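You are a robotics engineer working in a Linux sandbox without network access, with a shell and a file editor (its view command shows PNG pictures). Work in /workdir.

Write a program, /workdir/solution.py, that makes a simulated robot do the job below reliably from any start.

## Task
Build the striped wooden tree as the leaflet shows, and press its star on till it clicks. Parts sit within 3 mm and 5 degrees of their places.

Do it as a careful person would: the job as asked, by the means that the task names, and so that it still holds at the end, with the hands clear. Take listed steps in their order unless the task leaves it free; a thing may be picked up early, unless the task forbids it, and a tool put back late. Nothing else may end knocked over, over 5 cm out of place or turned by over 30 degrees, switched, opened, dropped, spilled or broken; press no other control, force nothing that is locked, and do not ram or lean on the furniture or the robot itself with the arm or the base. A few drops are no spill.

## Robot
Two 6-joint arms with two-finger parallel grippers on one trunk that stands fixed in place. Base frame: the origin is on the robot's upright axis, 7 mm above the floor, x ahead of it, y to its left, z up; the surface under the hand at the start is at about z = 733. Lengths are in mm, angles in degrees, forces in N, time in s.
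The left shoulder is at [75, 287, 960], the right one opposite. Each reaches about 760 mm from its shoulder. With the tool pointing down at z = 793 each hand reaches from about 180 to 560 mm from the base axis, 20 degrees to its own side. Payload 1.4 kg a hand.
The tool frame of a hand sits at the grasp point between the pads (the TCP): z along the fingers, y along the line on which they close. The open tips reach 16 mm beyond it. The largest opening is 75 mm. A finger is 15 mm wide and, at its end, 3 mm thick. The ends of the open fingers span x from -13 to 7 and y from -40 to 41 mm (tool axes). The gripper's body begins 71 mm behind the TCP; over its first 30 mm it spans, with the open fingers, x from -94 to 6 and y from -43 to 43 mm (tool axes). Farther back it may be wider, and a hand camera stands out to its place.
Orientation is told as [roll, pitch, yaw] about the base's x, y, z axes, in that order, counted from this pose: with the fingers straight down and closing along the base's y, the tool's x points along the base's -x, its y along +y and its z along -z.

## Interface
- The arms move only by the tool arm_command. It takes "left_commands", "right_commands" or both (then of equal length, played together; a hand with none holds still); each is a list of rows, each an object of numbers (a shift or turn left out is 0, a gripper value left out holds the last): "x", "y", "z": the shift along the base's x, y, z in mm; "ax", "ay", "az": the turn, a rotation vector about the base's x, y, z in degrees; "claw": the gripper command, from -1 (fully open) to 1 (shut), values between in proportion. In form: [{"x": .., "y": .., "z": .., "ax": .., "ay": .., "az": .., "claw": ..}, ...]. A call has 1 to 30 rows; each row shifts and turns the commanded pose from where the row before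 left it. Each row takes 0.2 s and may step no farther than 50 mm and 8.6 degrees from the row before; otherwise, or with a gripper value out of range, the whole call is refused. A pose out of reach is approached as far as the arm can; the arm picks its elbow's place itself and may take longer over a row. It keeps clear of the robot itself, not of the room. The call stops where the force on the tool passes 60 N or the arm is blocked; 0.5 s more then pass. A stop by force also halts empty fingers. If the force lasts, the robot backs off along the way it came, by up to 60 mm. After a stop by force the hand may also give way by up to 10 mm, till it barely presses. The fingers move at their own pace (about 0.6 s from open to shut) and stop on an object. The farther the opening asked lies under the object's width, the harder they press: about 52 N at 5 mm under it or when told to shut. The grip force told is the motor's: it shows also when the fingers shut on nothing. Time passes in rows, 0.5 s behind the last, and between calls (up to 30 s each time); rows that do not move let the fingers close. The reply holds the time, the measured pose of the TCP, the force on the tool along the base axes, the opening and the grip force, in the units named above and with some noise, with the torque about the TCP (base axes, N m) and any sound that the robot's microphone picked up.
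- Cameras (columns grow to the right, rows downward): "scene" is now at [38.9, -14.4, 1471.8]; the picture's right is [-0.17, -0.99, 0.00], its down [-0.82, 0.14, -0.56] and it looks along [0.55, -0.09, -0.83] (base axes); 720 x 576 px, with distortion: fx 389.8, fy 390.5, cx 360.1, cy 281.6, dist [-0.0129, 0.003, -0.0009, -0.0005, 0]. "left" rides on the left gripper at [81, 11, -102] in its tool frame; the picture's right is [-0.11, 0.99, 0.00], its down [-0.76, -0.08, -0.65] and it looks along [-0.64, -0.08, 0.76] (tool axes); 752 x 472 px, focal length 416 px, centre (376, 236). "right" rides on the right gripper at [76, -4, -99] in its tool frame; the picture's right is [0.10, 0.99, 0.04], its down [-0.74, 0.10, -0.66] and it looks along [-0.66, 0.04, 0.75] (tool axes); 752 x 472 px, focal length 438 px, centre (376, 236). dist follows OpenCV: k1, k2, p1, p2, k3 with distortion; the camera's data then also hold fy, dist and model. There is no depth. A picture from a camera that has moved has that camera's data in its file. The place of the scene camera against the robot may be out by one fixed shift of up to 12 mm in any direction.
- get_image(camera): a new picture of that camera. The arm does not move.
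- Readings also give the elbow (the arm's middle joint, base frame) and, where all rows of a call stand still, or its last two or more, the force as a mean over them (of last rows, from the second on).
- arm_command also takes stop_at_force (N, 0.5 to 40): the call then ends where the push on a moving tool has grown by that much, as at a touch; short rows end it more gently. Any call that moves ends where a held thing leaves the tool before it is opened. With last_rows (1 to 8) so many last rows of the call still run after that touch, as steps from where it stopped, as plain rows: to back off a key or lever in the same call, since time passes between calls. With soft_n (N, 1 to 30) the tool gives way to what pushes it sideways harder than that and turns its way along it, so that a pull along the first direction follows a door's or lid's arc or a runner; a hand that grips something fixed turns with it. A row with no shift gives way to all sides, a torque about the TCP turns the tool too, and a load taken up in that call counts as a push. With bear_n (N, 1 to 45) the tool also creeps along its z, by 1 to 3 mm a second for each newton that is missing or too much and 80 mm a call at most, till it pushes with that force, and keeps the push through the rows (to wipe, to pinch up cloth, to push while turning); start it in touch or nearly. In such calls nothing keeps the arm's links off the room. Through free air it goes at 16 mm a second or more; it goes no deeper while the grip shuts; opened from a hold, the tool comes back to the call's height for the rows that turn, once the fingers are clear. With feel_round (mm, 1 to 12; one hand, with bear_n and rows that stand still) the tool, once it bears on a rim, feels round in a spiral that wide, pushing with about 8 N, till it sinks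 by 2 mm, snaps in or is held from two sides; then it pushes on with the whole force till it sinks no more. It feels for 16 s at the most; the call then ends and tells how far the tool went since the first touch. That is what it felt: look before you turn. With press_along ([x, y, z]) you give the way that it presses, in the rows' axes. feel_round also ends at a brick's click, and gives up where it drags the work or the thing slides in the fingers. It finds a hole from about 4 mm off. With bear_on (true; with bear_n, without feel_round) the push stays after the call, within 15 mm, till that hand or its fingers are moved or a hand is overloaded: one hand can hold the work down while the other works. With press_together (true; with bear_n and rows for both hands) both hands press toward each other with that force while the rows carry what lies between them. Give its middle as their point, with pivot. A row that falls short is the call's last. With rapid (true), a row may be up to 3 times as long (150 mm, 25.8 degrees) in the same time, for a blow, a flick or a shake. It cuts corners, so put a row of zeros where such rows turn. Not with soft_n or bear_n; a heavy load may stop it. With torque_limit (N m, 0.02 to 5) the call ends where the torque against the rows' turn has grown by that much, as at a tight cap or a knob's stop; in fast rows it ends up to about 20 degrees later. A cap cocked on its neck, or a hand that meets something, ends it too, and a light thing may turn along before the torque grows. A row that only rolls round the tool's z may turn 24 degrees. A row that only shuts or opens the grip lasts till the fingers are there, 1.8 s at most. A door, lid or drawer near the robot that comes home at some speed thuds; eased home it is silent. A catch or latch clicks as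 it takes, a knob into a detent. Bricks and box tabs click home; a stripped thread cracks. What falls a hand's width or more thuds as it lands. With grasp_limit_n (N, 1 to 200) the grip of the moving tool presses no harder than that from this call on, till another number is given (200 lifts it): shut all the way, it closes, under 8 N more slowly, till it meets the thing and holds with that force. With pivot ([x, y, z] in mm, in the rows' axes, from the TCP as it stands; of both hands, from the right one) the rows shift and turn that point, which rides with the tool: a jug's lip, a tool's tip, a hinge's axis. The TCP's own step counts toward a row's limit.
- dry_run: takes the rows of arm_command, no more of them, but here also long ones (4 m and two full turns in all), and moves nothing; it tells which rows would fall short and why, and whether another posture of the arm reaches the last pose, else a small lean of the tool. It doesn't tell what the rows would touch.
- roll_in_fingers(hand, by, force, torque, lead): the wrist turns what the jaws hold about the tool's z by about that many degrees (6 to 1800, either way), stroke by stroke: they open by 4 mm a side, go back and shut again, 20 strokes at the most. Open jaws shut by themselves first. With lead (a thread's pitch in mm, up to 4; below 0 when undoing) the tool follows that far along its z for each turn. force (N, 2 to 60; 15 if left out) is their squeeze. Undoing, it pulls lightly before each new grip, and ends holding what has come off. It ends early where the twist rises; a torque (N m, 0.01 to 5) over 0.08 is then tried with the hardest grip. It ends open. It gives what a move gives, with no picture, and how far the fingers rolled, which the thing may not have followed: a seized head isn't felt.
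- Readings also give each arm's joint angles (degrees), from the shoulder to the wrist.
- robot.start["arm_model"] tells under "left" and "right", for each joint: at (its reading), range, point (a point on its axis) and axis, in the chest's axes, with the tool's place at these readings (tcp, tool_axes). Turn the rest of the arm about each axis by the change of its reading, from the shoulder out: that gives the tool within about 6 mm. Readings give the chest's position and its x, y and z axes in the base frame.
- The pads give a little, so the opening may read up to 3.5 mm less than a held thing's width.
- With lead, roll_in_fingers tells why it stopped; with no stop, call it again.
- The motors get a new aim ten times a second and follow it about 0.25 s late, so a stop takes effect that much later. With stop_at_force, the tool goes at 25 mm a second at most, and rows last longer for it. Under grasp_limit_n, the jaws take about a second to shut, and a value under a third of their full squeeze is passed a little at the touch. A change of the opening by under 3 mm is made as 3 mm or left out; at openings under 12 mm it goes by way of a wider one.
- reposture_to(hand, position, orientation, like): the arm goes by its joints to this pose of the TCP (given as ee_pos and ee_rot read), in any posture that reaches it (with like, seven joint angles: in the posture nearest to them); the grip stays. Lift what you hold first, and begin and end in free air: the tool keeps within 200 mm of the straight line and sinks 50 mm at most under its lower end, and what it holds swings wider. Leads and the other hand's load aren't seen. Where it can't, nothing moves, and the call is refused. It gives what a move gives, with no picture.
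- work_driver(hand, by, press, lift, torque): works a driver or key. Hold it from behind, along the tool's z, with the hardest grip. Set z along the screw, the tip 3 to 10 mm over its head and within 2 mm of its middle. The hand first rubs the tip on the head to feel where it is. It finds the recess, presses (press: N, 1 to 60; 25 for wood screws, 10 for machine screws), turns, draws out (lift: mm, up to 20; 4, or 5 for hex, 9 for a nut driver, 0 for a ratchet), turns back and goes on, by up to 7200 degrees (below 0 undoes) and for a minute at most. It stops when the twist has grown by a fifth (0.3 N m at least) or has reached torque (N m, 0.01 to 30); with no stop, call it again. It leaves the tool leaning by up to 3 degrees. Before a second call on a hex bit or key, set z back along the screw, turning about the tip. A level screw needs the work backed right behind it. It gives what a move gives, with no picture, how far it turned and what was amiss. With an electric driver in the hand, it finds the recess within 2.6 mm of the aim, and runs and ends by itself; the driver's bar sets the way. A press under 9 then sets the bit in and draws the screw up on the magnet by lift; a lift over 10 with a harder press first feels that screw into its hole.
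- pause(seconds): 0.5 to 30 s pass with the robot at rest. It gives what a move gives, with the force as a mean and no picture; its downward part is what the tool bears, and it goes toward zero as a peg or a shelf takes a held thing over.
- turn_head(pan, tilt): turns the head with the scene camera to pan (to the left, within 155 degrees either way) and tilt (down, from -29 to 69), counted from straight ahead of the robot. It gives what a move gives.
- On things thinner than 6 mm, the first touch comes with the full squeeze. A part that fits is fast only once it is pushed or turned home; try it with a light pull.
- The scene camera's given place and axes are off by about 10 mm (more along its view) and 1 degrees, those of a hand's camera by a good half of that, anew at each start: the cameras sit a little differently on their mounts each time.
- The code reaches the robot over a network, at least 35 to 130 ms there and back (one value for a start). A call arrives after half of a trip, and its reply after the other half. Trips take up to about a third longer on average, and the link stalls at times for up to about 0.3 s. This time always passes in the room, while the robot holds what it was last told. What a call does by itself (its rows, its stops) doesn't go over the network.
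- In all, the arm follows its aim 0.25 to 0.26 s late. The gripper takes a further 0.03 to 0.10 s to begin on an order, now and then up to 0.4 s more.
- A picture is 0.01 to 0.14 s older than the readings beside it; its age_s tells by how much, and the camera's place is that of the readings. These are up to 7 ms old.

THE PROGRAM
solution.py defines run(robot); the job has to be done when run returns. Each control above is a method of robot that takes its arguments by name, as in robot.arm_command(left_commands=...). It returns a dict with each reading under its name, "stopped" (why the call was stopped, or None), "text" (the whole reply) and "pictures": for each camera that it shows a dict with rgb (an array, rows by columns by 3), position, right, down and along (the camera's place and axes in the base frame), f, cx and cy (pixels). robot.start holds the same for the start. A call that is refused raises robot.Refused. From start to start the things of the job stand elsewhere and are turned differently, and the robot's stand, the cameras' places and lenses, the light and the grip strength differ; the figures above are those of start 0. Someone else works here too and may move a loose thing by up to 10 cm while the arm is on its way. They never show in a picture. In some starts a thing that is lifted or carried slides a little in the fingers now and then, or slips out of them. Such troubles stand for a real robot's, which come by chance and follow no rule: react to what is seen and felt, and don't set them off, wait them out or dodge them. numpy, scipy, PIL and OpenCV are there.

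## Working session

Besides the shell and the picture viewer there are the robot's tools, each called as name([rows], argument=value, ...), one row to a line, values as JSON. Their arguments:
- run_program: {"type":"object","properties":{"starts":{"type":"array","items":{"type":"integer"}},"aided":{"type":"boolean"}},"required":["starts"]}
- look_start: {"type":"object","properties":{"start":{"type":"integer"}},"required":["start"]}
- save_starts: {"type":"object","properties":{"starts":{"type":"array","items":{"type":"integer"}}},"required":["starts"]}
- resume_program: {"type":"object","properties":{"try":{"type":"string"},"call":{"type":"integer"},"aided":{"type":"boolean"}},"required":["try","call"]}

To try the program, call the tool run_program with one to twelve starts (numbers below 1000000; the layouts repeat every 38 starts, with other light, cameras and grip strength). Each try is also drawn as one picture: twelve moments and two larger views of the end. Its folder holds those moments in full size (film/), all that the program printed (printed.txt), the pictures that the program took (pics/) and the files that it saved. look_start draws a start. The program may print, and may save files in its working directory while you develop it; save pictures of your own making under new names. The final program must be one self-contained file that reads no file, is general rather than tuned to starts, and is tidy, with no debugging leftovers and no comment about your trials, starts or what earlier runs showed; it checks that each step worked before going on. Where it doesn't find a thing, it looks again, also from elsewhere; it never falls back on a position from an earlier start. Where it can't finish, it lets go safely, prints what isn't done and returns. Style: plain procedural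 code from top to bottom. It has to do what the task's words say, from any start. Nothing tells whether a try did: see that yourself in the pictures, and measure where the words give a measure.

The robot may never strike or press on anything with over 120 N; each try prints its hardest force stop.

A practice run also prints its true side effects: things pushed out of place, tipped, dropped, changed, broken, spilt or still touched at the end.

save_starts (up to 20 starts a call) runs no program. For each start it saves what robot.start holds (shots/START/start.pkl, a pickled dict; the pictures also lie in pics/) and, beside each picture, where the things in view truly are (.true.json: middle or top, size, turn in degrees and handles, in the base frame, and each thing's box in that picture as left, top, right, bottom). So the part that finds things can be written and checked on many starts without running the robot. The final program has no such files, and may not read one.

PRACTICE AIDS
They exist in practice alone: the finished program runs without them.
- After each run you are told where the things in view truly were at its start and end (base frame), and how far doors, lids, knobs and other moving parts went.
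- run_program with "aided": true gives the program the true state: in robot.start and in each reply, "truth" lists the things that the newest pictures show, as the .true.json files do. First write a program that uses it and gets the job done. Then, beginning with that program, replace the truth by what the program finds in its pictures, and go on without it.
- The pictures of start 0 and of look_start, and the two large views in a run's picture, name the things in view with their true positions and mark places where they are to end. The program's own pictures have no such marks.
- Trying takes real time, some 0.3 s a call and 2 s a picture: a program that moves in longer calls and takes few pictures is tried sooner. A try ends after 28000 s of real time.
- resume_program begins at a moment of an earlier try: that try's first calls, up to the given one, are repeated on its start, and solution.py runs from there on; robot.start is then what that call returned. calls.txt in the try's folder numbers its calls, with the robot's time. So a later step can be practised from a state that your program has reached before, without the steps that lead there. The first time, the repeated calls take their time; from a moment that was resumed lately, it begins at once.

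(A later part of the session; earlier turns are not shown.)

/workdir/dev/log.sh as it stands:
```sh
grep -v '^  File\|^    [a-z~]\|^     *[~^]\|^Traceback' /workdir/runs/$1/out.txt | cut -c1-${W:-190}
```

```bash
cd /workdir && cat src/g_move.py src/f_plan.py
```

```text
# ---------------------------------------------------------------- moving soft arms

# How far each joint trails its command while it slides, and how far a short push must lead to move it at all:
# the first row for falling angles, the second for rising ones. Both are learnt further on the way.
DRAG = np.array([[-0.4, -1.2, -1.0, -1.0, -1.0, -0.9], [0.4, 0.7, 0.6, 1.0, 1.0, 0.9]])
STICK = np.array([[-0.4, -1.6, -1.3, -1.0, -0.8, -0.6], [0.4, 1.3, 1.0, 1.0, 0.8, 0.6]])
PUSH_YIELD = np.array([0.55, 0.8, 0.8, 0.75, 0.75, 0.75])
JOINTS = np.arange(6)


def take_in(world, reply):
    world.reply = reply
    world.clicked |= world.offered == "star" and any(sound in str(reply.get("heard")) for sound in ("snap", "click"))
    for hand, arm in world.arms.items():
        note_joints(world, hand, joints_for(hand, read_pose(reply, hand)))
        arm.opening = reply[hand + "_grip_width"]


def lead_for(hand, postures, point, force):
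    """How far the joints' commands must lead so that a point on the tool pushes with a force (N, base axes)."""
    frames = links(hand, postures)
    place = (frames[-1] @ pose(point))[..., :3, 3]
    torques = [sense * (np.cross(frame[..., :3, axis], place - frame[..., :3, 3]) * force).sum(-1)
               for frame, (_, axis, sense, _) in zip(frames, CHAIN)]
    return np.degrees(np.stack(torques, -1) / 1000 / STIFFNESS)


def regain_aim(world, hand):
    """After a row fell short, the commanded pose is known only roughly; this sets it to the measured one."""
    arm, reply = world.arms[hand], world.reply
    with contextlib.suppress(world.robot.Refused):
        take_in(world, world.robot.reposture_to(hand=hand, position=reply[hand + "_ee_pos"],
                                                orientation=reply[hand + "_ee_rot"], like=reply[hand + "_joint angles"]))
        arm.aim, arm.adrift = read_pose(reply, hand), False


def off_platform(world, hand, tools):
    """Commanded poses, shifted ahead where their lead would bring them too near the robot's platform."""
    balls = hand_balls(world.arms[hand].opening)
    gaps = box_gaps(carried(tools, balls[:, :3]), box_round(np.eye(4), PLATFORM)) - balls[:, 3]
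    return shift(np.maximum(world.body_margin - 1 - gaps.min(1), 0)) @ tools


def send(world, hand, aims, opening=None, **options):
    """Commands one posture to a row, bearing the weight of what is held. A call that ends early is a setback."""
    arm, aims, rows = world.arms[hand], np.array(aims), []
    if arm.adrift:
        regain_aim(world, hand)
    for name in [part for held in riders(world, hand) for part in [held] + riders(world, held)]:
        aims = aims + lead_for(hand, aims, seen_from(world, hand, name)[0][:3, 3], [0, 0, SHAPES[name].weight])
    for tool in off_platform(world, hand, links(hand, aims)[-1]):
        way, arm.aim = way_between(arm.aim, tool), tool
        count = int(max(length(way[:3]) / 48, length(way[3:]) / 8.3)) + 1
        rows += [dict(zip(("x", "y", "z", "ax", "ay", "az"), (way / count).tolist())) for _ in range(count)]
    if opening is not None:
        rows[0]["claw"] = float(np.clip(1 - 2 * opening / WIDEST, -1, 1))
    for first in range(0, len(rows), 30):
        take_in(world, world.robot.arm_command(**{hand + "_commands": rows[first:first + 30]}, **options))
        if world.reply["stopped"]:
            for each in HANDS:
                world.arms[each].aim = read_pose(world.reply, each)
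            raise Setback(world.reply["stopped"].split(";")[0])
        if "out of reach" in world.reply["text"]:
            arm.aim, arm.adrift = read_pose(world.reply, hand), True
            world.body_margin += 3
            raise Setback(f"the {hand} arm fell short")


def slack(arm):
    """The command at which no joint is pulled either way."""
    return arm.joints + DRAG.mean(0)


def set_fingers(world, hand, opening):
    send(world, hand, [slack(world.arms[hand])] * 4, opening)


def glide(world, hand, postures, stride, **options):
    """Moves through postures with a soft start and stop, leading each joint by its friction."""
    arm = world.arms[hand]
    postures = np.vstack([arm.joints, postures])
    gone = np.r_[0, np.cumsum(strides(postures[1:], postures[:-1]))]
    shares = (1 - np.cos(np.linspace(0, np.pi, int(gone[-1] / stride + gone[-1] ** 0.5 / 6) + 3))) / 2
    path = np.array([np.interp(shares * gone[-1], gone, angles) for angles in postures.T]).T
    ahead = path[np.minimum(np.arange(len(path) - 1) + 2, len(path) - 1)] - path[np.maximum(np.arange(len(path) - 1) - 1, 0)]
    rising = (ahead > 0).astype(int)
    moving = ramp(abs(ahead), 0.02, 0.15)
    aims = path[1:] + moving * arm.drag[rising, JOINTS] + (1 - moving) * DRAG.mean(0)
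    send(world, hand, np.vstack([aims, aims[-1]]), **options)
    arm.drag[rising[-1], JOINTS] += 0.2 * np.clip(path[-1] - arm.joints, -0.6, 0.6) * (abs(path[-1] - path[0]) > 3)


def go(world, hand, goal, opening=None):
    """Brings an arm to a posture by a clear way."""
    if opening is not None and abs(world.arms[hand].opening - opening) > 3:
        set_fingers(world, hand, opening)
    if strides(world.arms[hand].joints, goal) > 15:
        for station in route(world, hand, goal):
            glide(world, hand, station, 35 if riders(world, hand) else 50)


def straight_line(world, hand, start, end):
    step = step_between(start, end)
    return readings_for(world, hand, np.array([nudged(start, step * share) for share in np.linspace(0.1, 1, 10)]))


def slide(world, hand, tool, stride=12, start=None, **options):
    """Moves the tool along a straight line, from where it is unless told otherwise."""
    postures = straight_line(world, hand, where(world, hand) if start is None else start, tool)
    if joint_room(postures).min() < -1:
        raise Setback(f"the {hand} arm can't reach that far")
    glide(world, hand, postures, stride, **options)


def back_off(world, hand):
    """Lifts the open fingers away from a part, as straight as the joints allow."""
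    postures = straight_line(world, hand, where(world, hand), backed_off(where(world, hand), 45))
    glide(world, hand, np.clip(postures, LOWEST + 2, HIGHEST - 2), 12)


def push_joints(world, hand, wanted):
    """Turns joints by small angles with one short push."""
    arm = world.arms[hand]
    before, rising, moving = arm.joints, (wanted > 0).astype(int), abs(wanted) > 0.04
    aim = np.where(moving, before + arm.stick[rising, JOINTS] + wanted / PUSH_YIELD, slack(arm))
    send(world, hand, [aim, aim, slack(arm) + wanted + 0.3 * moving * (DRAG - DRAG.mean(0))[rising, JOINTS]])
    arm.stick[rising, JOINTS] += moving * np.clip(before + wanted - arm.joints, -0.4, 0.4) * 0.6
    arm.stick = np.clip(arm.stick / STICK, 0.3, 2.5) * STICK


def settle(world, hand, name, goal, tolerance):
    """Nudges the hand, or the part it holds, to a pose; the two big joints stick, so they are spared if possible."""
    tolerance = np.asarray(tolerance)
    for _ in range(10):
        frame = where(world, name)
        miss = way_between(frame, goal) / tolerance
        if abs(miss).max() < 1:
            return True
        effect = twists(pose(-frame[:3, 3])) @ joint_twists(true_links(world, hand, world.arms[hand].joints))
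        effect /= tolerance[:, None]
        for used in ([1, 0, 0, 1, 1, 1], [1, 1, 0, 1, 1, 1], [1, 0, 1, 1, 1, 1], [1] * 6):
            wanted = np.linalg.lstsq(np.vstack([effect * used, 0.15 * np.eye(6)]), np.pad(miss, (0, 6)), rcond=None)[0]
            if abs(miss - effect @ wanted).max() < 0.85:
                break
        push_joints(world, hand, np.clip(wanted, -3, 3))
    return False


# ---------------------------------------------------------------- keeping clear

HOVER, POISE, DIP = 30.0, 7.0, 10.0
BODY_MARGIN = 18
BINDING_PUSH, HARDEST_PUSH = 10, 42
MOST_OFFERS, MOST_SETBACKS, MOST_STEPS = 3, 16, 36
REST = {"left": np.array([42.0, -12, 105, 77, 90, 0]), "right": np.array([-42.0, -12, 105, 77, 90, 0])}


class Setback(Exception):
    """A step did not work; the hands are freed, the table is looked over, and the step begins again."""


def box_round(frame, corners):
    return frame @ pose((corners.min(0) + corners.max(0)) / 2), np.ptp(corners, axis=0) / 2


def part_boxes(world, name):
    shape = SHAPES[name]
    return [box_round(where(world, name), body * world.scale)
            for body in (shape.bodies if name == "foot" else [shape.corners])]


def room_boxes(world, table_top):
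    """The table, the robot's platform, the leaflet, and whatever lies beyond the board's ends."""
    deep, wide = BOARD_HALF * world.scale
    board = world.board @ shift(z=world.level)
    return [box_round(board, grid((-900, 900), (-1200, 1200), (-300, table_top))), box_round(np.eye(4), PLATFORM),
            box_round(board @ shift(deep + 45) @ spin(Y, 20), grid((0, 300), (-350, 350), (0, 290))),
            box_round(board, grid((-80, 400), (wide + 70, wide + 400), (0, 100))),
            box_round(board, grid((-80, 400), (-wide - 70, -wide - 400), (0, 100)))]


def box_gaps(points, box):
    beyond = abs(carried(inverse(box[0]), points)) - box[1]
    return length(np.maximum(beyond, 0)) + np.minimum(beyond.max(-1), 0)


def part_points(world, name):
    """Points along the edges of a part and of what rides on it, in its own frame."""
    points = [np.linspace(a, b, int(length(b - a) / 14) + 2) * world.scale for a, b in SHAPES[name].edges[:, :2]]
    points += [carried(world.nodes[rider].pose, part_points(world, rider)) for rider in riders(world, name)]
    return np.unique(np.vstack(points).round(1), axis=0)


def least_gaps(frames, on_tool, boxes, overhang, first=0):
    """For each posture, the least gap between boxes and an arm's balls, counted from the given one on."""
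    rough, radii = link_balls(frames, ROUGH_HAND)
    result = np.full(len(rough), 60.0)
    for box in boxes:
        near = (box_gaps(rough, box) - radii)[:, first:].min(1) < result + overhang
        if near.any():
            middles, sizes = link_balls([frame[near] for frame in frames], on_tool)
            result[near] = np.minimum(result[near], (box_gaps(middles, box) - sizes)[:, first:].min(1))
    return result


def clearance(world, hand, postures, opening, ignored=(), laden=False, both_arms=True):
    """For each posture, how near the arm (if laden, with what it holds) comes to anything."""
    held = riders(world, hand)
    bare = hand_balls(opening)
    load = [np.pad(carried(world.nodes[name].pose, part_points(world, name)), ((0, 0), (0, 1)))
            for name in held if laden]
    ignored = [*ignored, *held, *(rider for name in held for rider in riders(world, name))]
    boxes = room_boxes(world, -8 if "table" in ignored else 0)
    boxes += [box for name in known_parts(world) if name not in ignored for box in part_boxes(world, name)]
    gaps = [least_gaps(true_links(world, hand, postures), np.vstack([bare, CAMERA_BALLS + [0, 0, 0, 8], *load]),
                       boxes, 200 if load else 25)]
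    # The robot keeps clear of itself by its readings, and with a margin.
    frames = links(hand, postures)
    body = [box_round(np.eye(4), corners) for corners in (PLATFORM, MAST, SHOULDER[hand] + ARM_BASE)]
    gaps.append(least_gaps(frames, bare, body, 25, 4) - world.body_margin)
    if both_arms:
        middles, radii = link_balls(frames, ROUGH_HAND)
        others = link_balls(links(OTHER[hand], world.arms[OTHER[hand]].joints), ROUGH_HAND)[0]
        gaps.append((length(middles[:, :, None] - others) - radii[:, None] - radii).min((1, 2)) - 10)
    return np.min(gaps, 0)


def strides(postures, others):
    """Roughly how far the hand travels between postures."""
    return length((postures - others) * [7, 7, 6, 4, 3, 2])


def route(world, hand, goal):
    """Postures that lead from where the arm is to the goal, well clear of everything on the way."""
    arm = world.arms[hand]
    ends = np.array([arm.joints, goal])
    stations = [ends]
    for end, tool in zip(ends, true_links(world, hand, ends)[-1]):
        ways = grid((0, 50, -50, -130), (0, 50, 110, 185, 215, 260))[1:]
        for back in (unit(tool[:2, 3] - SHOULDER[hand][:2]), -unit(tool[:2, X])):
            stations.append(readings_for(world, hand, shift(*np.outer(back, ways[:, 0]), ways[:, 1]) @ tool))
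        stations += [[[end[0], *high, roll] for roll in (0, end[5])] for high in ((-12, 90, 75, 90), (-30, 100, 65, 90))]
    stations = np.vstack(stations)
    gaps = clearance(world, hand, stations, arm.opening, laden=True)
    if gaps[1] < -5 or joint_room(goal) < 0:
        raise Setback(f"the {hand} arm has no room where it is to go")
    stations = np.vstack([ends, stations[2:][(gaps[2:] > 12) & (joint_room(stations[2:]) > 3)]])
    costs = strides(stations[:, None], stations) + 60
    if riders(world, hand):  # carry low and over the board
        places = carried(inverse(world.board), true_links(world, hand, stations)[-1][:, :3, 3])
        costs += 3 * length(np.maximum(abs(places) - [*BOARD_HALF - 40, places[:2, Z].max()], 0))
    checked = set()
    while True:
        total, before = dijkstra(costs, indices=1, return_predecessors=True)
        if np.isinf(total[0]):
            raise Setback(f"the {hand} arm has no clear way")
        path = [0]
        while path[-1] != 1:
            path.append(before[path[-1]])
        for i, j in [leg for leg in zip(path, path[1:]) if leg not in checked]:
            postures = np.linspace(stations[i], stations[j], int(costs[i, j] / 18))
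            wanted = (np.minimum(gaps[:2], 0.6 * gaps[:2]) - 1 + 0.08 * strides(postures[:, None], ends)).min(1)
            if (clearance(world, hand, postures, arm.opening, laden=True) < np.minimum(wanted, 25)).any():
                costs[i, j] = costs[j, i] = np.inf
                break
            checked.add((i, j))
        else:
            return stations[path[1:]]


def viewpoint(world, hand, target, heading, tilt, distance, through=25.0, freedom=180):
    """A posture from which the hand's camera sees the target past its fingers, about as wished."""
    lens = world.nodes[hand + " camera"].pose[:3, 3]
    turn, lean, zoom = grid(np.linspace(-freedom, freedom, 13), (-25, -15, -7, 0, 7, 15, 25), (0.85, 1, 1.2, 1.4, 1.7)).T
    seen = lens + np.outer(distance * zoom, unit(np.array([0, 0, through]) - lens))
    postures = readings_for(
        world, hand, pose(target) @ spin(Z, heading + turn) @ spin(Y, -tilt - lean) @ DOWN @ shift(*-seen.T))
    costs = abs(turn) / 30 + abs(lean) / 10 + abs(zoom - 1) * 5 + cramp(world, hand, postures, WIDEST, 15, 40)
    if not np.isfinite(costs.min()):
        raise Setback(f"the {hand} hand finds no place to look from")
    return postures[costs.argmin()]


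def cramp(world, hand, postures, opening, least, ample, **options):
    """A cost for postures near their joints' limits or near things; infinite where they won't do."""
    room = joint_room(postures)
    costs = np.full(len(postures), np.inf)
    if (room > 4).any():
        gaps = clearance(world, hand, postures[room > 4], opening, **options)
        costs[room > 4] = np.where(gaps > least, 3 * ramp(gaps, ample, least) ** 2, np.inf)
    costs += world.dice.uniform(0, min(world.setbacks, 3), len(costs))  # after a setback, try it another way
    return costs + ramp(room, 12, 4) + 3 * ramp(postures[:, 2], 65, 32) ** 2
```

```bash
cd /workdir && cat src/f_qgrasp.py src/c_arm.py
```

```text
# ---------------------------------------------------------------- choosing grasps and places

# Turns and leans by which the hand may meet a part askew, the mildest first.
ASKEW = [grid([0], [0]), grid((-18, 18), [0]), grid((-35, 35), [0]), grid((-20, 0, 20), (-12, 12)),
         grid((-45, -25, 0, 25, 45), (-20, 20))]
HOPELESS = 60


def upright(world, name):
    return tilt_of(where(world, name)) < 35


def loose_parts(world):
    return [name for name in ORDER if name in riders(world, None)]


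def next_part(world):
    return next((name for name in ORDER if name not in riders(world, "foot")), None)


def grasps_for(world, name, turn=0, lean=0):
    """Poses of the tool in a part's frame, with the pads at two of the faces that stand upright."""
    top = where(world, name)[Z, :3]
    top = np.sign(top) * (abs(top) == abs(top).max())
    along = np.eye(3)[Z if top[X] or (name == "star" and top[Y]) else X]
    axes = np.c_[along, np.cross(top, along), top]
    long, _, high = abs(SHAPES[name].size @ axes) * world.scale
    resting = pose((0, 0, SHAPES[name].size[Z] * world.scale / 2), axes) @ shift(z=-high / 2)
    sides, tilts = (0, 180), (-28, -20, -10, 0, 10, 20, 28, 35, 41, 46)
    if name == "foot":
        sides, spots, tilts, height = (0, 90, 180, 270), [0], (0, 15, 30, 45, 60), high - 20
    elif name == "star" and top[Z]:
        spots, height = [0], STAR_MIDDLE * world.scale - 2
    elif name == "star":  # lying flat, it is taken in the notches under its arms
        spots, tilts, height = [-7], (10, 20, 25, 30, 35, 41), 10.5
    elif name == "trunk":
        sides, spots, tilts, height = (0, 90, 180, 270), (-10, 0, 10), tilts + (50, 53), high - 4
    else:
        spots = np.linspace(-1, 1, 5) * max(long / 2 - 20 - abs(turn) / 3, 4)
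        height = 12.5 if top[Z] > 0 else high - 1.5
    side, spot, tilt = grid(sides, spots, tilts).T
    spot = spot * np.where(side % 180, 0.5, np.cos(np.radians(side)))
    return (resting @ spin(Z, side) @ shift(spot, 0, height + abs(lean) / 5) @ spin(Z, turn) @ spin(X, lean)
            @ spin(Y, -tilt) @ DOWN @ shift(z=-8))


def grip_width(world, name, grasp):
    """How wide a part is between the pads."""
    size = {"foot": [13.5, 6.6, 0], "star": [STAR_WAIST, STAR_THICKNESS, 0]}.get(name, SHAPES[name].size)
    return np.take(size, abs(grasp[..., :3, Y]).argmax(-1)) * world.scale


def clear_opening(world, name, grasps, gap):
    """The opening at which the fingers can leave a part; held by its waist, the star's arms are in their way."""
    by_the_waist = name == "star" and (abs(grasps[..., X, Y]) > 0.7).any()
    return WIDEST if by_the_waist else grip_width(world, name, grasps).max() + gap


def seat_of(world, name):
    """The height at which a part sits on the foot."""
    stack = sum(SHAPES[lower].size[Z] for lower in ORDER[:ORDER.index(name)])
    return world.scale * (PLATE_HEIGHT + stack + STAR_GAP * (name == "star"))


def lowest_hold(world, hand, name, grasps):
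    """How far down the post a part can be led before the post's top would meet the hand."""
    balls = hand_balls(WIDEST)
    middles, radii = carried(grasps, balls[:, :3]), balls[:, 3]
    over = (abs(middles[..., X]) < 12 + radii) & (abs(middles[..., Y]) < 9 + radii)
    roof = np.where(over, middles[..., Z] - radii, np.inf).min(-1)
    return np.maximum(seat_of(world, name), POST_TOP * world.scale - roof + 3)


def threading(world, hand, name, grasps):
    """For each way round and each grasp, the cost of leading the part down the post."""
    low = lowest_hold(world, hand, name, grasps)
    costs = [sum(cramp(world, hand, readings_for(world, hand, where(world, "foot") @ shift(z=z) @ spin(Z, way) @ grasps),
                       45, 2, 8, ignored=["foot", name] + riders(world, "foot"), both_arms=False)
                 for z in (POST_TOP * world.scale + HOVER, low)) for way in (0, 180)]
    from_above = (grasps[:, Z, Z] < -0.4) & (abs(grasps[:, Z, Y]) < 0.1)
    return np.where(from_above, np.array(costs) + ((low - seat_of(world, name)) / 25) ** 1.5, np.inf)


def backed_off(tool, distance=65):
    """Where the tool waits over a grasp."""
    return shift(*np.moveaxis(distance * unit([0, 0, 2] - tool[..., :3, Z]), -1, 0)) @ tool


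def reaching(world, hand, name, tools, opening):
    """For each tool pose at a part, the cost of coming down to it with open fingers; only their tips may graze."""
    balls = hand_balls(opening)
    heights = carried(tools, balls[:, :3])[..., Z] - balls[:, 3] - world.level
    costs = np.where(heights[:, balls[:, Z] < -20].min(1) > 6, 0, np.inf)
    for distance, least, ample, share in ((0, 3, 14, 1), (32, 3, 14, 0.1), (65, 6, 20, 1)):
        usable = np.isfinite(costs)
        postures = readings_for(world, hand, backed_off(tools[usable], distance))
        costs[usable] += share * cramp(world, hand, postures, opening, least, ample, both_arms=False,
                                       ignored=[name, "table"])
    return costs


def swings_free(world, name, approaches, grasps):
    """Whether a part that is met askew touches nothing as the closing fingers turn it square."""
    frame, steps = where(world, name), [step_between(np.eye(4), swing) for swing in approaches @ inverse(grasps)]
    return np.all([free_room(world, name, np.array([nudged(frame, share * step) for step in steps]))[0] > 4
                   for share in (0.4, 0.8, 1.15)], 0)


def best_grasp(world, name, onward, askew=ASKEW):
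    """The best way to take a part, given the cost of what each hand is to do with each grasp; or None."""
    grasps = grasps_for(world, name)
    after = {hand: onward(hand, grasps) for hand in HANDS}
    for level, slants in enumerate(askew):
        plans = []
        for hand, (turn, lean) in itertools.product(HANDS, slants):
            usable = np.flatnonzero(np.isfinite(after[hand]))
            if len(usable):
                approaches = grasps_for(world, name, turn, lean)[usable]
                openings = np.minimum(grip_width(world, name, grasps[usable]) + 20 + abs(turn) / 2, WIDEST)
                costs = reaching(world, hand, name, where(world, name) @ approaches, openings.max())
                costs += after[hand][usable] + 3 * level
                if level and np.isfinite(costs).any():
                    costs[~swings_free(world, name, approaches, grasps[usable])] = np.inf
                i = costs.argmin()
                plans.append(SimpleNamespace(name=name, hand=hand, grasp=approaches[i], opening=openings[i],
                                             width=grip_width(world, name, grasps[usable[i]]), cost=costs[i]))
        if any(np.isfinite(plan.cost) for plan in plans):
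            return min(plans, key=lambda plan: plan.cost)
    return None


def direct_grasp(world, name):
    """A way to take a part so that it can go straight onto the post."""
    return best_grasp(world, name, lambda hand, grasps: threading(world, hand, name, grasps).min(0), ASKEW[:1])


def effort(world, name):
    """How hard it is to get a part from where it lies onto the post."""
    plan = direct_grasp(world, name) or best_grasp(world, name, lambda _, grasps: np.where(grasps[:, Z, Z] < -0.55, 15, 40))
    return plan.cost if plan else HOPELESS


def free_room(world, name, places):
    """For each place of a part, how far it would lie from the other things and from the board's rim."""
    points = part_points(world, name)
    points = points[points[:, Z] < 70]
    rim = (BOARD_HALF * world.scale - abs(carried(inverse(world.board) @ places, points)[..., :2])).min((1, 2))
    if name == "foot":
        points = np.vstack([points, part_points(world, SLATS[0]) + [0, 0, seat_of(world, SLATS[0])]])
    boxes = [box for other in known_parts(world) if other not in [name] + riders(world, name)
             for box in part_boxes(world, other)]
    if world.peg is not None:
        boxes.append(box_round(world.board @ world.peg, grid((-24, 24), (-24, 24), (0, 10))))
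    gaps = [box_gaps(carried(places, points), box).min(1) for box in boxes]
    return np.min(gaps + [np.full(len(places), 200)], 0), rim


def free_places(world, name):
    """Different free places on the board for a part, the likeliest first; the foot's suit both hands."""
    if name == "foot":
        x, y, yaw = grid(range(300, 531, 10), range(-120, 121, 10), range(-36, 37, 12)).T
        reach = np.hypot(x - SHOULDER["left"][X], abs(y) + SHOULDER["left"][Y])
        costs = np.maximum(reach - 440, 0) / 30 + ramp(x, 360, 300) + abs(yaw) / 20
    else:
        x, y, side, yaw = grid(range(270, 581, 20), range(-460, 461, 20), (-1, 1), (-30, 0, 30)).T
        away = np.c_[x - SHOULDER["left"][X], y - side * SHOULDER["left"][Y]]
        costs = abs(length(away) - 410) / 60 + abs(yaw) / 40 + length(np.c_[x, y] - where(world, name)[:2, 3]) / 200
        yaw = yaw + np.degrees(np.arctan2(away[:, Y], away[:, X]))
    places = shift(x, y, world.level) @ spin(Z, yaw)
    gaps, rim = free_room(world, name, places)
    costs = np.where((gaps > 9) & (rim > 5), costs + 4 * ramp(gaps, 55, 9) ** 2, np.inf)
    chosen = []
    while len(chosen) < 14 and np.isfinite(costs.min()):
        i = costs.argmin()
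        chosen.append(i)
        costs[np.hypot(np.hypot(x - x[i], y - y[i]), yaw - yaw[i]) < (40 if name == "foot" else 70)] = np.inf
    return places[chosen]


def effort_after(world, name, place):
    """The effort that a part at this place leaves: for the foot that of the whole tree, else of the next steps."""
    future = copy.copy(world)
    future.nodes = copy.deepcopy(world.nodes)
    future.nodes[name].parent, future.nodes[name].pose = None, place
    if name != "foot":
        return sum(effort(future, part) for part in loose_parts(future) if part in (name, next_part(world)))
    total = 0
    for part in ORDER:
        total += effort(future, part) if part in loose_parts(future) else 0
        future.nodes[part].parent, future.nodes[part].pose = "foot", shift(z=seat_of(world, part))
    return total


def places_for(world, name):
    """Places for a part, each with its cost."""
    places = free_places(world, name)
    costs = np.arange(len(places)) / 3
    if name == "star":  # it may also be laid flat, with its top toward the robot
        flat = places @ shift(z=-world.level) @ spin(Z, -90) @ lying(world, name, spin(X, 90))
        roomy = free_room(world, name, flat)[0] > 9
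        places, costs = np.vstack([places, flat[roomy]]), np.r_[costs, costs[roomy] + 10]
    return places, costs + [effort_after(world, name, place) for place in places]


def slants_for(name, grasps):
    """The slants at which a part may be let go, each with its cost for each grasp.

    A block that can't be set upright is let go on an edge, so that it tips over one face further."""
    if name in SLATS:
        needed = np.select([grasps[:, Z, Z] > 0.6, abs(grasps[:, Z, Y]) > 0.7], [113, 36], 0)
        return [(spin(X, roll), np.where(needed == abs(roll), 6 * abs(grasps[:, X, Z]) * (needed > 0), np.inf))
                for roll in {*needed, *-needed}]
    on_edge = {"trunk": [*spin(X, [31, -31, 149, -149]), *spin(Y, [41, -41, 139, -139])],
               "star": spin(X, [6, -6]), "foot": []}[name]
    return [(np.eye(4), np.zeros(len(grasps)))] + [(slant, np.full(len(grasps), 5.0)) for slant in on_edge]


def setting_down(world, hand, name, grasps, places, costs):
    """For each grasp, the least cost of setting a part down and the part's pose then."""
    poses, totals = [], []
    for (place, cost), way, (slant, extra) in itertools.product(zip(places, costs), (0, 180), slants_for(name, grasps)):
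        poses.append(place @ spin(Z, way) @ shift(z=-world.level) @ lying(world, name, slant))
        tools = poses[-1] @ grasps
        totals.append(np.where(tools[:, Z, Z] < -0.25, cost + extra, np.inf))
        usable = np.isfinite(totals[-1])
        if usable.any():
            opening = clear_opening(world, name, grasps[usable], 6 if tilt_of(slant) else 14)
            totals[-1][usable] += reaching(world, hand, name, tools[usable], opening)
    if not poses:
        raise Setback(f"there is no free place for the {name} part")
    return np.min(totals, 0), np.array(poses)[np.argmin(totals, 0)]


def moving_grasp(world, name, places):
    """A way to take a part so that it can be set down at one of the places."""
    return best_grasp(world, name, lambda hand, grasps: setting_down(world, hand, name, grasps, *places)[0])


# ---------------------------------------------------------------- the arms' geometry

HANDS = ["left", "right"]
OTHER = {"left": "right", "right": "left"}
SHOULDER = {"left": np.array([60.0, 300, 960]), "right": np.array([60.0, -300, 960])}
# For each joint: its place on the link before, its axis, its sense and its reading when unturned.
CHAIN = [((0, 0, 0), Z, 1, 0), ((20, 0, 0), Y, 1, 0), ((0, 0, 264), Y, 1, 90),
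         ((245, 0, 60), Y, 1, 90), ((0, 0, -74), X, -1, 90), ((0, 0, 0), Z, -1, 0)]
WRIST = np.array([-44, 0, -166.3])
DOWN = pose(axes=np.diag([-1.0, 1, -1]))
LOWEST, HIGHEST = np.array([-148, -88, 28, -88, 2, -118]), np.array([148, 118, 175, 88, 178, 118])
STIFFNESS = np.array([80, 80, 80, 10, 10, 10])  # N m for each radian
PLATFORM = grid((-150, 150), (-420, 420), (798, 848))
MAST = grid((-150, 45), (-55, 55), (848, 1550))
ARM_BASE = grid((-50, 65), (-80, 80), (-112, 20))
WIDEST = 75.0
# Sections of a finger, from its root to its tip: z, least x, greatest x and thickness, in tool axes.
FINGER = np.array([[-71, -94, 6, 25], [-52, -90, 6, 25], [-34, -49, 6, 16.5],
                   [-12.5, -30, 6, 7.5], [9, -11, 6, 3.7], [15.5, -6, 6, 2.5]])


def links(hand, joints):
    """The frames of the six joints and of the tool, for one posture or for many."""
    frames = [shift(*SHOULDER[hand])]
    for i, (place, axis, sense, zero) in enumerate(CHAIN):
        frames.append(frames[-1] @ pose(place) @ spin(axis, sense * (joints[..., i] - zero)))
    return frames[1:] + [frames[-1] @ pose(WRIST) @ DOWN]


def joint_twists(frames):
    return np.array([sense * twists(frame)[:, 3 + axis] for frame, (_, axis, sense, _) in zip(frames, CHAIN)]).T


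def joints_for(hand, tool):
    """The posture for a tool pose (or for many); out of reach, the elbow comes out beyond its limit."""
    wrist = tool[..., :3, 3] + tool[..., :3, :3] @ WRIST - SHOULDER[hand]
    swing = np.degrees(np.arctan2(wrist[..., Y], wrist[..., X]))
    axes = spin(Z, -swing) @ tool @ DOWN
    pitch = np.arctan2(axes[..., 0, 2], axes[..., 2, 2])
    lean = np.arcsin(np.clip(axes[..., 1, 2], -1, 1))
    roll = np.arctan2(axes[..., 1, 0], axes[..., 1, 1])
    out, up = length(wrist[..., :2]) + 74 * np.sin(pitch) - 20, wrist[..., Z] + 74 * np.cos(pitch)
    upper, lower = 264, np.hypot(245, 60)
    bend = np.arccos(np.clip((out ** 2 + up ** 2 - upper ** 2 - lower ** 2) / (2 * upper * lower), -1, 1))
    shoulder = np.arctan2(out, up) - np.arctan2(lower * np.sin(bend), upper + lower * np.cos(bend))
    elbow = bend + np.arctan2(60, 245)
    return np.degrees(np.stack(
        [np.radians(swing), shoulder, elbow, pitch - shoulder - elbow + np.pi, np.pi / 2 + lean, -roll], -1))


def joint_room(joints):
    return np.minimum(joints - LOWEST, HIGHEST - joints).min(-1)


def row_of_balls(first, last, radius, count):
    return np.c_[np.linspace(first, last, count), np.full(count, radius)]


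# Balls (x, y, z, radius) that cover the arm, each set with the number of the frame that carries it.
LINK_BALLS = [(1, row_of_balls((0, 0, 44), (0, 0, 264), 46, 6)),
              (2, row_of_balls((50, 0, 55), (245, 0, 60), 40, 6)),
              (3, row_of_balls((40, 0, -65), (0, 0, -65), 44, 2)),
              (6, row_of_balls((-44, 0, -160), (-44, 0, -110), 36, 3))]
CAMERA_BALLS = row_of_balls((87, -7, -110), (87, 7, -110), 20, 2)
ROUGH_HAND = np.array([[-20, 0, -25, 50], [-44, -25, -75, 60], [-44, 25, -75, 60], [25, 0, -112, 25],
                       [78, 0, -105, 38]], float)


def link_balls(frames, on_tool):
    """Middles and radii of the balls on an arm's links, and of further ones on its tool."""
    sets = LINK_BALLS + [(6, on_tool)]
    return (np.concatenate([carried(frames[i], balls[:, :3]) for i, balls in sets], -2),
            np.concatenate([balls[:, 3] for _, balls in sets]))


def hand_balls(opening):
    """Small balls that cover the fingers, the gripper's body and the camera, in tool axes."""
    balls = []
    for z in np.linspace(14.5, -60, 11):
        low, high, thick = (np.interp(z, FINGER[:, 0], FINGER[:, i]) for i in (1, 2, 3))
        ys = opening / 2 + np.array([1, thick - 1])
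        balls.append(grid(np.linspace(low + 1, high - 1, int((high - low) / 14) + 2), np.r_[ys, -ys], [z], [1]))
    balls.append(grid(np.linspace(-85, -3, 8), np.linspace(-33, 33, 7), [-72], [9]))
    balls.append(grid(np.linspace(-80, -8, 4), np.linspace(-30, 30, 3), [-84], [17]))
    return np.vstack(balls + [row_of_balls((-10, 0, -115), (88, 0, -111), 8, 8), CAMERA_BALLS])


def hand_bodies(opening):
    """Convex pieces of the fingers and of the gripper's body, in tool axes."""
    bodies = [grid((-94, 6), (-43, 43), (-101, -71)), grid((-10, 6), (-opening / 2, 36 - opening / 2), (-71, -64))]
    for side in (-1, 1):
        sections = [grid((low, high), (side * opening / 2, side * (opening / 2 + thick)), [z])
                    for z, low, high, thick in FINGER]
        bodies += [np.vstack(pair) for pair in zip(sections, sections[1:])]
    return bodies
```

```bash
cd /workdir && cat src/d_filter.py src/b_shapes.py dev/hook.py; cat dev/x_wig.py
```

```text
# ---------------------------------------------------------------- what is known, and how well

SCALE, LEVEL = 0, 1
PLAY = np.array([0.1, 0.12, 0.15, 0.25, 0.25, 0.25])


def read_pose(reply, hand):
    axes = Rotation.from_euler("xyz", reply[hand + "_ee_rot"], degrees=True).as_matrix()
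    return pose(reply[hand + "_ee_pos"], axes) @ DOWN


def given_pose(shot):
    left, _, right = np.linalg.svd(np.c_[shot["right"], shot["down"], shot["along"]])
    return pose(shot["position"], left @ right)


def new_world(robot):
    """The filter's state: the kit's scale (in percent), the board's level, the arms, cameras and parts."""
    world = SimpleNamespace(robot=robot, reply=robot.start, scale=1.0, level=745.0, board=None, peg=None,
                            head=np.eye(4), arms={}, nodes={}, greys={}, colours=dict(COLOURS),
                            missing=set(PARTS), doubted=set(), offered=None, offers=0, calibrated=False, stand=None,
                            clicked=False, setbacks=0, body_margin=BODY_MARGIN, dice=np.random.default_rng(0))
    spread = [3.0, 10.0]

    def slots(values):
        spread.extend(values)
        return np.arange(len(spread) - 6, len(spread))

    world.nodes["scene camera"] = SimpleNamespace(parent="head", pose=np.eye(4), at=slots([10, 10, 14, 1, 1, 1]))
    for hand in HANDS:
        tool = read_pose(robot.start, hand)
        bracket = inverse(tool) @ given_pose(robot.start["pictures"][hand])
        world.arms[hand] = SimpleNamespace(
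            joints=joints_for(hand, tool), aim=tool, bracket=bracket, opening=robot.start[hand + "_grip_width"],
            error=np.zeros(6), error_at=slots([0.6, 0.6, 0.9, 2.5, 2.5, 2.5]), play=np.zeros(6), play_at=slots(PLAY),
            drag=DRAG.copy(), stick=STICK.copy(), finger_fits=0, adrift=False)
        world.nodes[hand + " camera"] = SimpleNamespace(parent=hand, pose=bracket, at=slots([4, 4, 8, 0.5, 0.5, 0.5]))
        world.nodes[hand + " stand"] = SimpleNamespace(parent=None, pose=np.eye(4), at=slots([12, 12, 8] + [0.02] * 3))
    for name in PARTS:
        world.nodes[name] = SimpleNamespace(parent=None, pose=None, at=slots([1] * 6))
    world.cov = np.diag(np.square(spread))
    for hand in HANDS:
        near_reading = np.diag([1 / 7.0 ** 2] * 3 + [0] * 4)
        absorb(world, None, hand, SimpleNamespace(frame=where(world, hand), scale=1, curvature=near_reading, gradient=0))
    return world


def located(world, name):
    """The pose of a hand, camera or part, and how it shifts and turns with each entry of the state."""
    if name in HANDS:
        arm = world.arms[name]
        frames, slope = true_links(world, name, arm.joints), located(world, name + " stand")[1]
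        slope[:, arm.error_at] = slope[:, arm.play_at] = joint_twists(frames)
        return frames[-1], slope
    if name in world.nodes:
        node = world.nodes[name]
        frame, slope = located(world, node.parent)
        slope[:, node.at] = twists(frame @ node.pose)
        return frame @ node.pose, slope
    return (world.head if name == "head" else np.eye(4)), np.zeros((6, len(world.cov)))


def true_links(world, hand, joints):
    """Where an arm's links truly are at these joint readings."""
    arm = world.arms[hand]
    return [world.nodes[hand + " stand"].pose @ frame for frame in links(hand, joints + arm.error + arm.play)]


def readings_for(world, hand, tool):
    """The joint readings at which the tool truly has this pose."""
    arm = world.arms[hand]
    return joints_for(hand, inverse(world.nodes[hand + " stand"].pose) @ tool) - arm.error - arm.play


def where(world, name):
    return located(world, name)[0]


def seen_from(world, viewer, name):
    """The pose of one thing in the frame of another, and its slope in the thing's own axes."""
    (base, base_slope), (frame, slope) = located(world, viewer), located(world, name)
    return inverse(base) @ frame, twists(inverse(frame)) @ (slope - base_slope)


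def known_parts(world):
    return [name for name in PARTS if world.nodes[name].pose is not None]


def riders(world, parent):
    return [name for name in known_parts(world) if world.nodes[name].parent == parent]


def correct(world, change):
    world.scale *= 1 + change[SCALE] / 100
    world.level += change[LEVEL]
    for arm in world.arms.values():
        arm.error, arm.play = arm.error + change[arm.error_at], arm.play + change[arm.play_at]
    for node in world.nodes.values():
        if node.pose is not None:
            node.pose = nudged(node.pose, change[node.at])


def absorb(world, viewer, name, fit):
    """Takes in a measured pose and scale, given with the curvature and gradient of their cost."""
    total = np.zeros(len(world.cov))
    for _ in range(3):
        frame, slope = seen_from(world, viewer, name)
        slope = np.vstack([slope, np.eye(len(total))[SCALE]])
        gap = np.r_[step_between(frame, fit.frame), 100 * (fit.scale / world.scale - 1)] + slope @ total
        gain = world.cov @ slope.T @ inverse(np.eye(7) + fit.curvature @ slope @ world.cov @ slope.T)
        change = gain @ (fit.curvature @ gap - fit.gradient) - total
        correct(world, change)
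        total += change
    world.cov = world.cov - gain @ fit.curvature @ slope @ world.cov
    world.cov = (world.cov + world.cov.T) / 2


def restate(world, at, slope):
    """Replaces some entries of the state by a linear function of the whole."""
    change = np.eye(len(world.cov))
    change[at] = slope
    world.cov = change @ world.cov @ change.T


def loosen(world, name, spread, axes=np.eye(4)):
    """Adds doubt about a part's pose: three shifts and three turns along the given axes."""
    own = np.kron(np.eye(2), where(world, name)[:3, :3].T @ axes[:3, :3]) * spread
    at = world.nodes[name].at
    world.cov[np.ix_(at, at)] += own @ own.T


def hand_over(world, name, parent):
    """Lets a part ride on a hand, or on nothing, from where it is now."""
    node = world.nodes[name]
    frame, slope = seen_from(world, parent, name)
    node.parent, node.pose = parent, frame
    restate(world, node.at, slope)


def assume(world, name, parent, frame, spread):
    """Forgets a part's pose and takes a new one; without a parent, its height goes with the board's."""
    node = world.nodes[name]
    node.parent, node.pose = parent, frame
    slope = np.zeros((6, len(world.cov)))
    if parent is None:
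        slope[:3, LEVEL] = frame[Z, :3]
    elif parent == "foot":
        slope[Z, SCALE] = frame[Z, 3] / 100
    restate(world, node.at, slope)
    loosen(world, name, spread, where(world, parent))


def note_joints(world, hand, joints):
    """Takes new joint readings; the farther the arm went, the less is known of its play."""
    arm = world.arms[hand]
    kept = np.exp(-length(joints - arm.joints) / 40)
    arm.joints, arm.play = joints, arm.play * kept
    world.cov[arm.play_at] *= kept
    world.cov[:, arm.play_at] *= kept
    world.cov[arm.play_at, arm.play_at] += (1 - kept ** 2) * PLAY ** 2
    world.cov[arm.error_at, arm.error_at] += (1 - kept ** 2) * (PLAY / 8) ** 2


# ---------------------------------------------------------------- the kit, at scale 1

SLATS = ["green", "red", "teal", "orange", "cream", "purple", "blue", "pink"]
ORDER = ["trunk"] + SLATS + ["star"]
PARTS = ["foot"] + ORDER
WIDTH, SLAT_HEIGHT, TRUNK_HEIGHT, PLATE_HEIGHT, POST_TOP = 23.45, 17.3, 25.2, 21.5, 201.8
STAR_MIDDLE, STAR_THICKNESS, STAR_WAIST, STAR_GAP = 37.7, 12.9, 31.0, 2.5
WOOD_WEIGHT = 8e-6  # N for each cubic mm
BOARD_HALF = np.array([151.0, 390.0])

# Hue, how far it may differ from kit to kit, and saturation, all against the board's grey.
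COLOURS = {"foot": (24, 24, 0.45), "trunk": (19, 24, 0.42), "green": (127, 32, 0.38), "red": (2, 28, 1.05),
           "teal": (183, 20, 0.62), "orange": (28, 23, 1.1), "cream": (32, 32, 0.17), "purple": (276, 24, 0.49),
           "blue": (222, 20, 0.66), "pink": (334, 22, 0.64), "star": (49, 15, 1.05)}


def ring(long, wide, z):
    return np.array([[1, -1, 0], [1, 1, 0], [-1, 1, 0], [-1, -1, 0]]) * [long / 2, wide / 2, 0] + [0, 0, z]


def loft(rings):
    """Edges (two ends, two face normals) of a body through rings that run anticlockwise about its axis."""
    axis = unit(rings[-1].mean(0) - rings[0].mean(0))
    count = len(rings[0])
    sides = [unit(np.cross(np.roll(a, -1, 0) - a, b - a)) for a, b in zip(rings, rings[1:])]
    layers = [np.tile(-axis, (count, 1))] + sides + [np.tile(axis, (count, 1))]
    edges = []
    for k, points in enumerate(rings):
        for i in range(count):
            edges.append([points[i], points[(i + 1) % count], layers[k][i], layers[k + 1][i]])
            if k < len(sides):
                edges.append([points[i], rings[k + 1][i], sides[k][i - 1], sides[k][i]])
    return edges


def shape_of(edges, rounding, bodies):
    corners = np.vstack(bodies)
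    return SimpleNamespace(
        edges=np.array(edges), rounding=np.broadcast_to(rounding, len(edges)), bodies=bodies,
        planes=[np.unique(ConvexHull(body).equations.round(5), axis=0) for body in bodies],
        corners=corners, size=np.ptp(corners, axis=0),
        weight=WOOD_WEIGHT * sum(ConvexHull(body).volume for body in bodies))


def block_shape(bottom, top, height):
    rings = [ring(bottom, WIDTH, 0), ring(top, WIDTH, height)]
    edges = loft(rings)
    for z, normal in ((0, (0, 0, -1)), (height, (0, 0, 1))):
        hole = ring(14.3, 7.4, z)
        edges += [[a, b, normal, normal] for a, b in zip(hole, np.roll(hole, -1, 0))]
    return shape_of(edges, 0.5, [np.vstack(rings)])


def foot_shape():
    plate = [ring(127.3, 88, 0), ring(127.3, 88, PLATE_HEIGHT)]
    post = [ring(13.5, 6.6, PLATE_HEIGHT), ring(13.5, 6.6, POST_TOP - 2.5), ring(9.5, 2.2, POST_TOP)]
    return shape_of(loft(plate) + loft(post), [2.2] * 12 + [0.4] * 20, [np.vstack(plate), np.vstack(post)])


def star_shape():
    angle, radius = np.radians(36 * np.arange(10)), np.tile([27.9, 12.9], 5)
    faces = [np.c_[radius * np.sin(angle), np.full(10, y), STAR_MIDDLE + radius * np.cos(angle)]
             for y in (-STAR_THICKNESS / 2, STAR_THICKNESS / 2)]
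    socket = [ring(20.8, 15.2, 0), ring(20.8, 15.2, 15.1)]
    neck = [ring(12, 12, 15.1), ring(12, 12, STAR_MIDDLE)]
    rays = [np.vstack([np.vstack([face[[i - 1, i, i + 1]], face.mean(0)]) for face in faces])
            for i in range(0, 10, 2)]
    edges = [edge for edge in loft(faces) if not any(abs(x) < 1 and z < STAR_MIDDLE for x, _, z in edge[:2])]
    return shape_of(edges + loft(socket), 0.4, rays + [np.vstack(socket), np.vstack(neck)])


SHAPES = {"foot": foot_shape(), "trunk": block_shape(33.2, 33.2, TRUNK_HEIGHT), "star": star_shape()}
SHAPES.update({name: block_shape(168 - 17.6 * i, 150.4 - 17.6 * i, SLAT_HEIGHT) for i, name in enumerate(SLATS)})


# ======== development harness (not part of the final program)
import sys, pickle, traceback, time
np.set_printoptions(precision=1, suppress=True, linewidth=200)
_W = SimpleNamespace(world=None, depth=0, calls=0, fits={}, views=[], keep=False)
class _Rec:
    def __init__(s, r): s.r = r; s.start = r.start; s.Refused = r.Refused; s.f = open('rec.pkl', 'wb'); s.put('start', {}, r.start)
    def put(s, n, k, v):
        v = dict(v); v['pictures'] = {c: {a: b for a, b in p.items() if a != 'rgb'} for c, p in (v.get('pictures') or {}).items()}
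        pickle.dump((n, k, v), s.f); s.f.flush()
    def __getattr__(s, n):
        def f(**k):
            v = getattr(s.r, n)(**k); s.put(n, k, v); _W.calls += 1; return v
        return f
def _say(*a): print('%4d %5.0f' % (_W.calls, _W.world.reply['t']) + ' ' * _W.depth, *a)
def _wrap(name, after=None, enter=True):
    if name not in globals(): return
    f = globals()[name]
    def g(*a, **k):
        if enter: _say(name, *[x for x in a[1:] if isinstance(x, str)])
        _W.depth += 1
        try: r = f(*a, **k)
        finally: _W.depth -= 1
        if after: after(r, *a, **k)
        return r
    globals()[name] = g
def _nw(r, *a): _W.world = r
_wrap('new_world', _nw, False)
def _fp(r, w, v, n, *a): _W.fits[n] = r; _W.view = v
_wrap('fit_part', _fp, False)
def _lk(v, w, c, *a):
    held = [n for h in HANDS for n in riders(w, h) if n != 'foot']
    rel = ''
    if held and 'foot' in known_parts(w):
        e = way_between(over_post(w, held[0], POST_TOP * w.scale), where(w, held[0]))
        rel = 'inhand %s' % step_between(np.eye(4), inverse(w.nodes[held[0]].pose))[:3] + (' post %s' % e if length(e[:2]) < 30 else '')
    _say('look', c, sum(map(bool, v.seen.values())), ' '.join('%s%s:%.2f/%.0f' % ('' if v.seen.get(n) else '!', n, f.support, f.surprise) for n, f in _W.fits.items() if f and (not v.seen.get(n) or n in held)), rel)
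    if _W.keep and _W.keep(_W.calls):
        im = draw(w, v, _W.fits); im = im if c == 'scene' else im[::-1, ::-1].copy()
        cv2.putText(im, '%d %s' % (_W.calls, c), (5, 22), 0, .8, (0, 255, 255), 2); _W.views.append(im)
    _W.fits = {}
_wrap('look', _lk, False)
def _se(r, w, v, n, *a): _W.fits = {}; (_W.calls > 8 or not r) and _say('search', v.camera, n, r, (where(w, n)[:3, 3], round(float(yaw_of(where(w, n)))), round(float(tilt_of(where(w, n))))) if r else '')
_wrap('search', _se, False)
def _st(r, w, h, n, g, t): _say('settled', n, r, way_between(g, where(w, n)))
_wrap('settle', _st, False)
def _sl(r, w, h, g, *a, **k): _say('slid', way_between(g, where(w, h)), 'F', w.reply[h + '_force'])
_wrap('slide', _sl, False)
def _sf(r, w, h, o, *a): o < 70 and _say('fingers', round(float(o)), w.arms[h].opening, w.reply[h + '_finger_force'])
_wrap('set_fingers', _sf, False)
def _ti(r, w, L):
    ex = [(k, v) for k, v in L.items() if not k.startswith(('left_', 'right_', 'chest', 'head', 'left joints', 'right joints')) and not k.startswith('stopped ') and k not in ('stops so far', 't', 'text', 'truth', 'pictures') and v is not None]
    if ex: _say('>>>', ex)
_wrap('take_in', _ti, False)
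for _n in 'calibrate approach put_down move drag make_way thread line_up dip press_home let_go forget scan lead_down inspect_tree'.split(): _wrap(_n)
def _si(s, m): Exception.__init__(s, m); _say('SETBACK', m)
Setback.__init__ = _si
_run = run
def run(robot):
    out = sys.stdout; sys.stdout = open('out.txt', 'w', buffering=1)
    try: _run(_Rec(robot))
    except Exception: traceback.print_exc(file=sys.stdout)
    sys.stdout = out
    print(open('out.txt').read().splitlines()[-1][:200])
import glob
def _resume(robot):
    st = dict(robot.start); st['pictures'] = {h: robot.get_image(camera=h)['pictures'][h] for h in HANDS}; robot.start = st
    w = new_world(robot)
    for h in HANDS:
        key = min(_AIMS, key=lambda k: length(np.subtract(k[0], st[h + '_ee_pos']))); w.arms[h].aim = np.array(key[1])
    return w
def _run(robot):
    w = _resume(robot); h = min(HANDS, key=lambda h: w.arms[h].opening); arm = w.arms[h]; T0 = where(w, h)
    point = inverse(T0)[:3, :3] @ [0, 0, -41 if arm.opening < 18 else -18]; s = ''
    for side, down in ((2, 4), (3, 4), (4, 5)):
        a = np.radians(bearing(h, T0[:3, 3]) + 180 + np.r_[0, np.arange(0, 361, 45)])
        F = np.c_[side * np.cos(a), side * np.sin(a), np.full(len(a), -down)]
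        send(w, h, slack(arm) + lead_for(h, arm.joints, point, np.vstack([F, [0, 0, -down]])))
        s += '%s F%.0f ' % (way_between(T0, where(w, h))[:5], w.reply[h + '_force'][2])
    print(s)
_AIMS = [([503.4, 105.5, 942.4], [[0.006766623810807377, 0.9983647510826174, 0.05676298616122863, 508.23156281903596], [0.6545536549106664, 0.0384918681125338, -0.755035024970558, 98.66044598655748], [-0.7559852681403835, 0.042263458033434814, -0.6532228367638152, 938.6922357795569], [0.0, 0.0, 0.0, 1.0]]), ([526.7, -50.6, 969.8], [[-0.8189029307010539, 0.041781888251344226, 0.572409175243879, 527.3056789058237], [0.002169462914721735, 0.9975648277117701, -0.06971160551193102, -50.387465163719305], [-0.57392794279412, -0.05584521757985712, -0.8169994052345284, 965.015164007873], [0.0, 0.0, 0.0, 1.0]]), ([501.6, 104.9, 940.8], [[0.004698601983642664, 0.9982782619889518, 0.058467382186231376, 507.5519566844125], [0.6535894045829158, 0.04118538575063229, -0.7557278969427527, 99.12352160012296], [-0.7568347331857489, 0.04176452610628971, -0.6522705811262453, 938.2727270152853], [0.0, 0.0, 0.0, 1.0]]), ([526.4, -50.9, 971.2], [[-0.8128293432677113, 0.031773579133591225, 0.5816346777763719, 526.5397405356667], [-0.0006546547437592899, 0.9984607586630344, -0.05545885715742007, -51.06409070478526], [-0.5825015280238771, -0.04545935634258379, -0.8115574020183483, 965.0446939719195], [0.0, 0.0, 0.0, 1.0]]), ([471.9, 224.9, 926.6], [[0.08934325320127687, 0.995942503168853, -0.010784873164804455, 476.81967867494507], [0.527080566631845, -0.05646509636803366, -0.8479373615846936, 220.05059488369687], [-0.8451058273296188, 0.070072985336125, -0.529986714304816, 925.601383628874], [0.0, 0.0, 0.0, 1.0]]), ([464.3, 87.8, 964.6], [[-0.712906140256962, 0.019053085713080974, 0.701000581389721, 464.9693962367465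], [0.009920695825795044, 0.9998048162173399, -0.01708535229195572, 88.68788158414216], [-0.701189286126257, -0.00522583901571581, -0.7129560124077281, 958.2122253070642], [0.0, 0.0, 0.0, 1.0]]), ([362.0, 104.3, 959.8], [[-0.8172344151193631, -0.5543598619355843, 0.1575215992150758, 362.61256485467754], [-0.5128810134458504, 0.8242560209052299, 0.23990639434628835, 104.15038285270482], [-0.2628326022229188, 0.11526992442194522, -0.9579310349563238, 952.779924415155], [0.0, 0.0, 0.0, 1.0]]), ([437.1, -24.5, 929.0], [[0.1326489779125564, -0.9557899872847221, -0.2624304648188272, 439.6169020486803], [-0.6683511256691388, -0.2817734697102226, 0.6884115662772216, -17.533943372367077], [-0.7319228248084283, 0.08407860592168338, -0.6761802766649714, 925.9559844346285], [0.0, 0.0, 0.0, 1.0]])]
```

```bash
cd /workdir && W=170 sh dev/log.sh 028_start262 | awk '$1>=365 && $1<=392' | head -70; ls runs 2>/dev/null | tail -3; ls
```

```text
 373   689   settled orange False [0.5 1.  0.7 0.6 0.3 0.3]
 374   689   look left 5 orange:0.88/2 inhand [-38.1   0.1  18.2] post [ 1.1  2.   9.3 -1.2 -1.6  0.5]
 375   689   look right 8 orange:1.00/11 inhand [-38.2   0.1  18.9] post [ 0.9  1.9  7.8 -1.  -0.8  0.4]
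 378   693   settled orange True [0.4 0.  0.7 0.5 0.3 0.5]
 379   693   look left 5 orange:1.00/1 inhand [-38.1  -0.   18.5] post [ 0.6  0.1  8.2 -1.8 -0.8  0.5]
 380   693   look right 8 orange:1.00/2 inhand [-38.2   0.   18.8] post [ 0.6  0.1  7.7 -1.5 -0.4  0.4]
 380   693  dip left orange
 382   694  look left 7 orange:1.00/0 inhand [-38.1  -0.   18.8] post [  0.7   0.7 -10.8   0.5  -0.3   0.2]
 383   694  look right 8 orange:1.00/3 inhand [-38.1  -0.1  19.3] post [  0.6   0.7 -11.7   0.4   0.1   0.2]
 383   694  lead_down left orange
 384   700   slid [ 0.5 -0.1  4.8 -0.1 -0.1  0.2] F [0.9, -0.5, 1.0]
 384   700  let_go left orange
 385   701   fingers 42 42.4 0.1
 386   704  forget orange
 387   704  look right 6 !blue:0.50/1 
 387   704 SETBACK the left arm has no clear way
 387   704 SETBACK the left arm has no clear way
 387   704 SETBACK the left arm has no clear way
 387   704 SETBACK the left arm has no clear way
 387   704 SETBACK the left arm has no clear way
 387   704 SETBACK the left arm has no clear way
 387   704 SETBACK the left arm has no clear way
 387   704 SETBACK the left arm has no clear way
 387   704 SETBACK the left arm has no clear way
 387   704 SETBACK the left arm has no clear way
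 387   704 SETBACK the left arm has no clear way
 387   704 SETBACK the left arm has no clear way
 387   704 SETBACK the left arm has no clear way
 387   704 SETBACK the left arm has no clear way
 387   704 SETBACK the left arm has no clear way
 387   704 SETBACK the left arm has no clear way
 387   704 SETBACK the left arm has no clear way
028_start262
029_start230
030_start256
dev
pics
runs
shots
solution.py
src
start0
```

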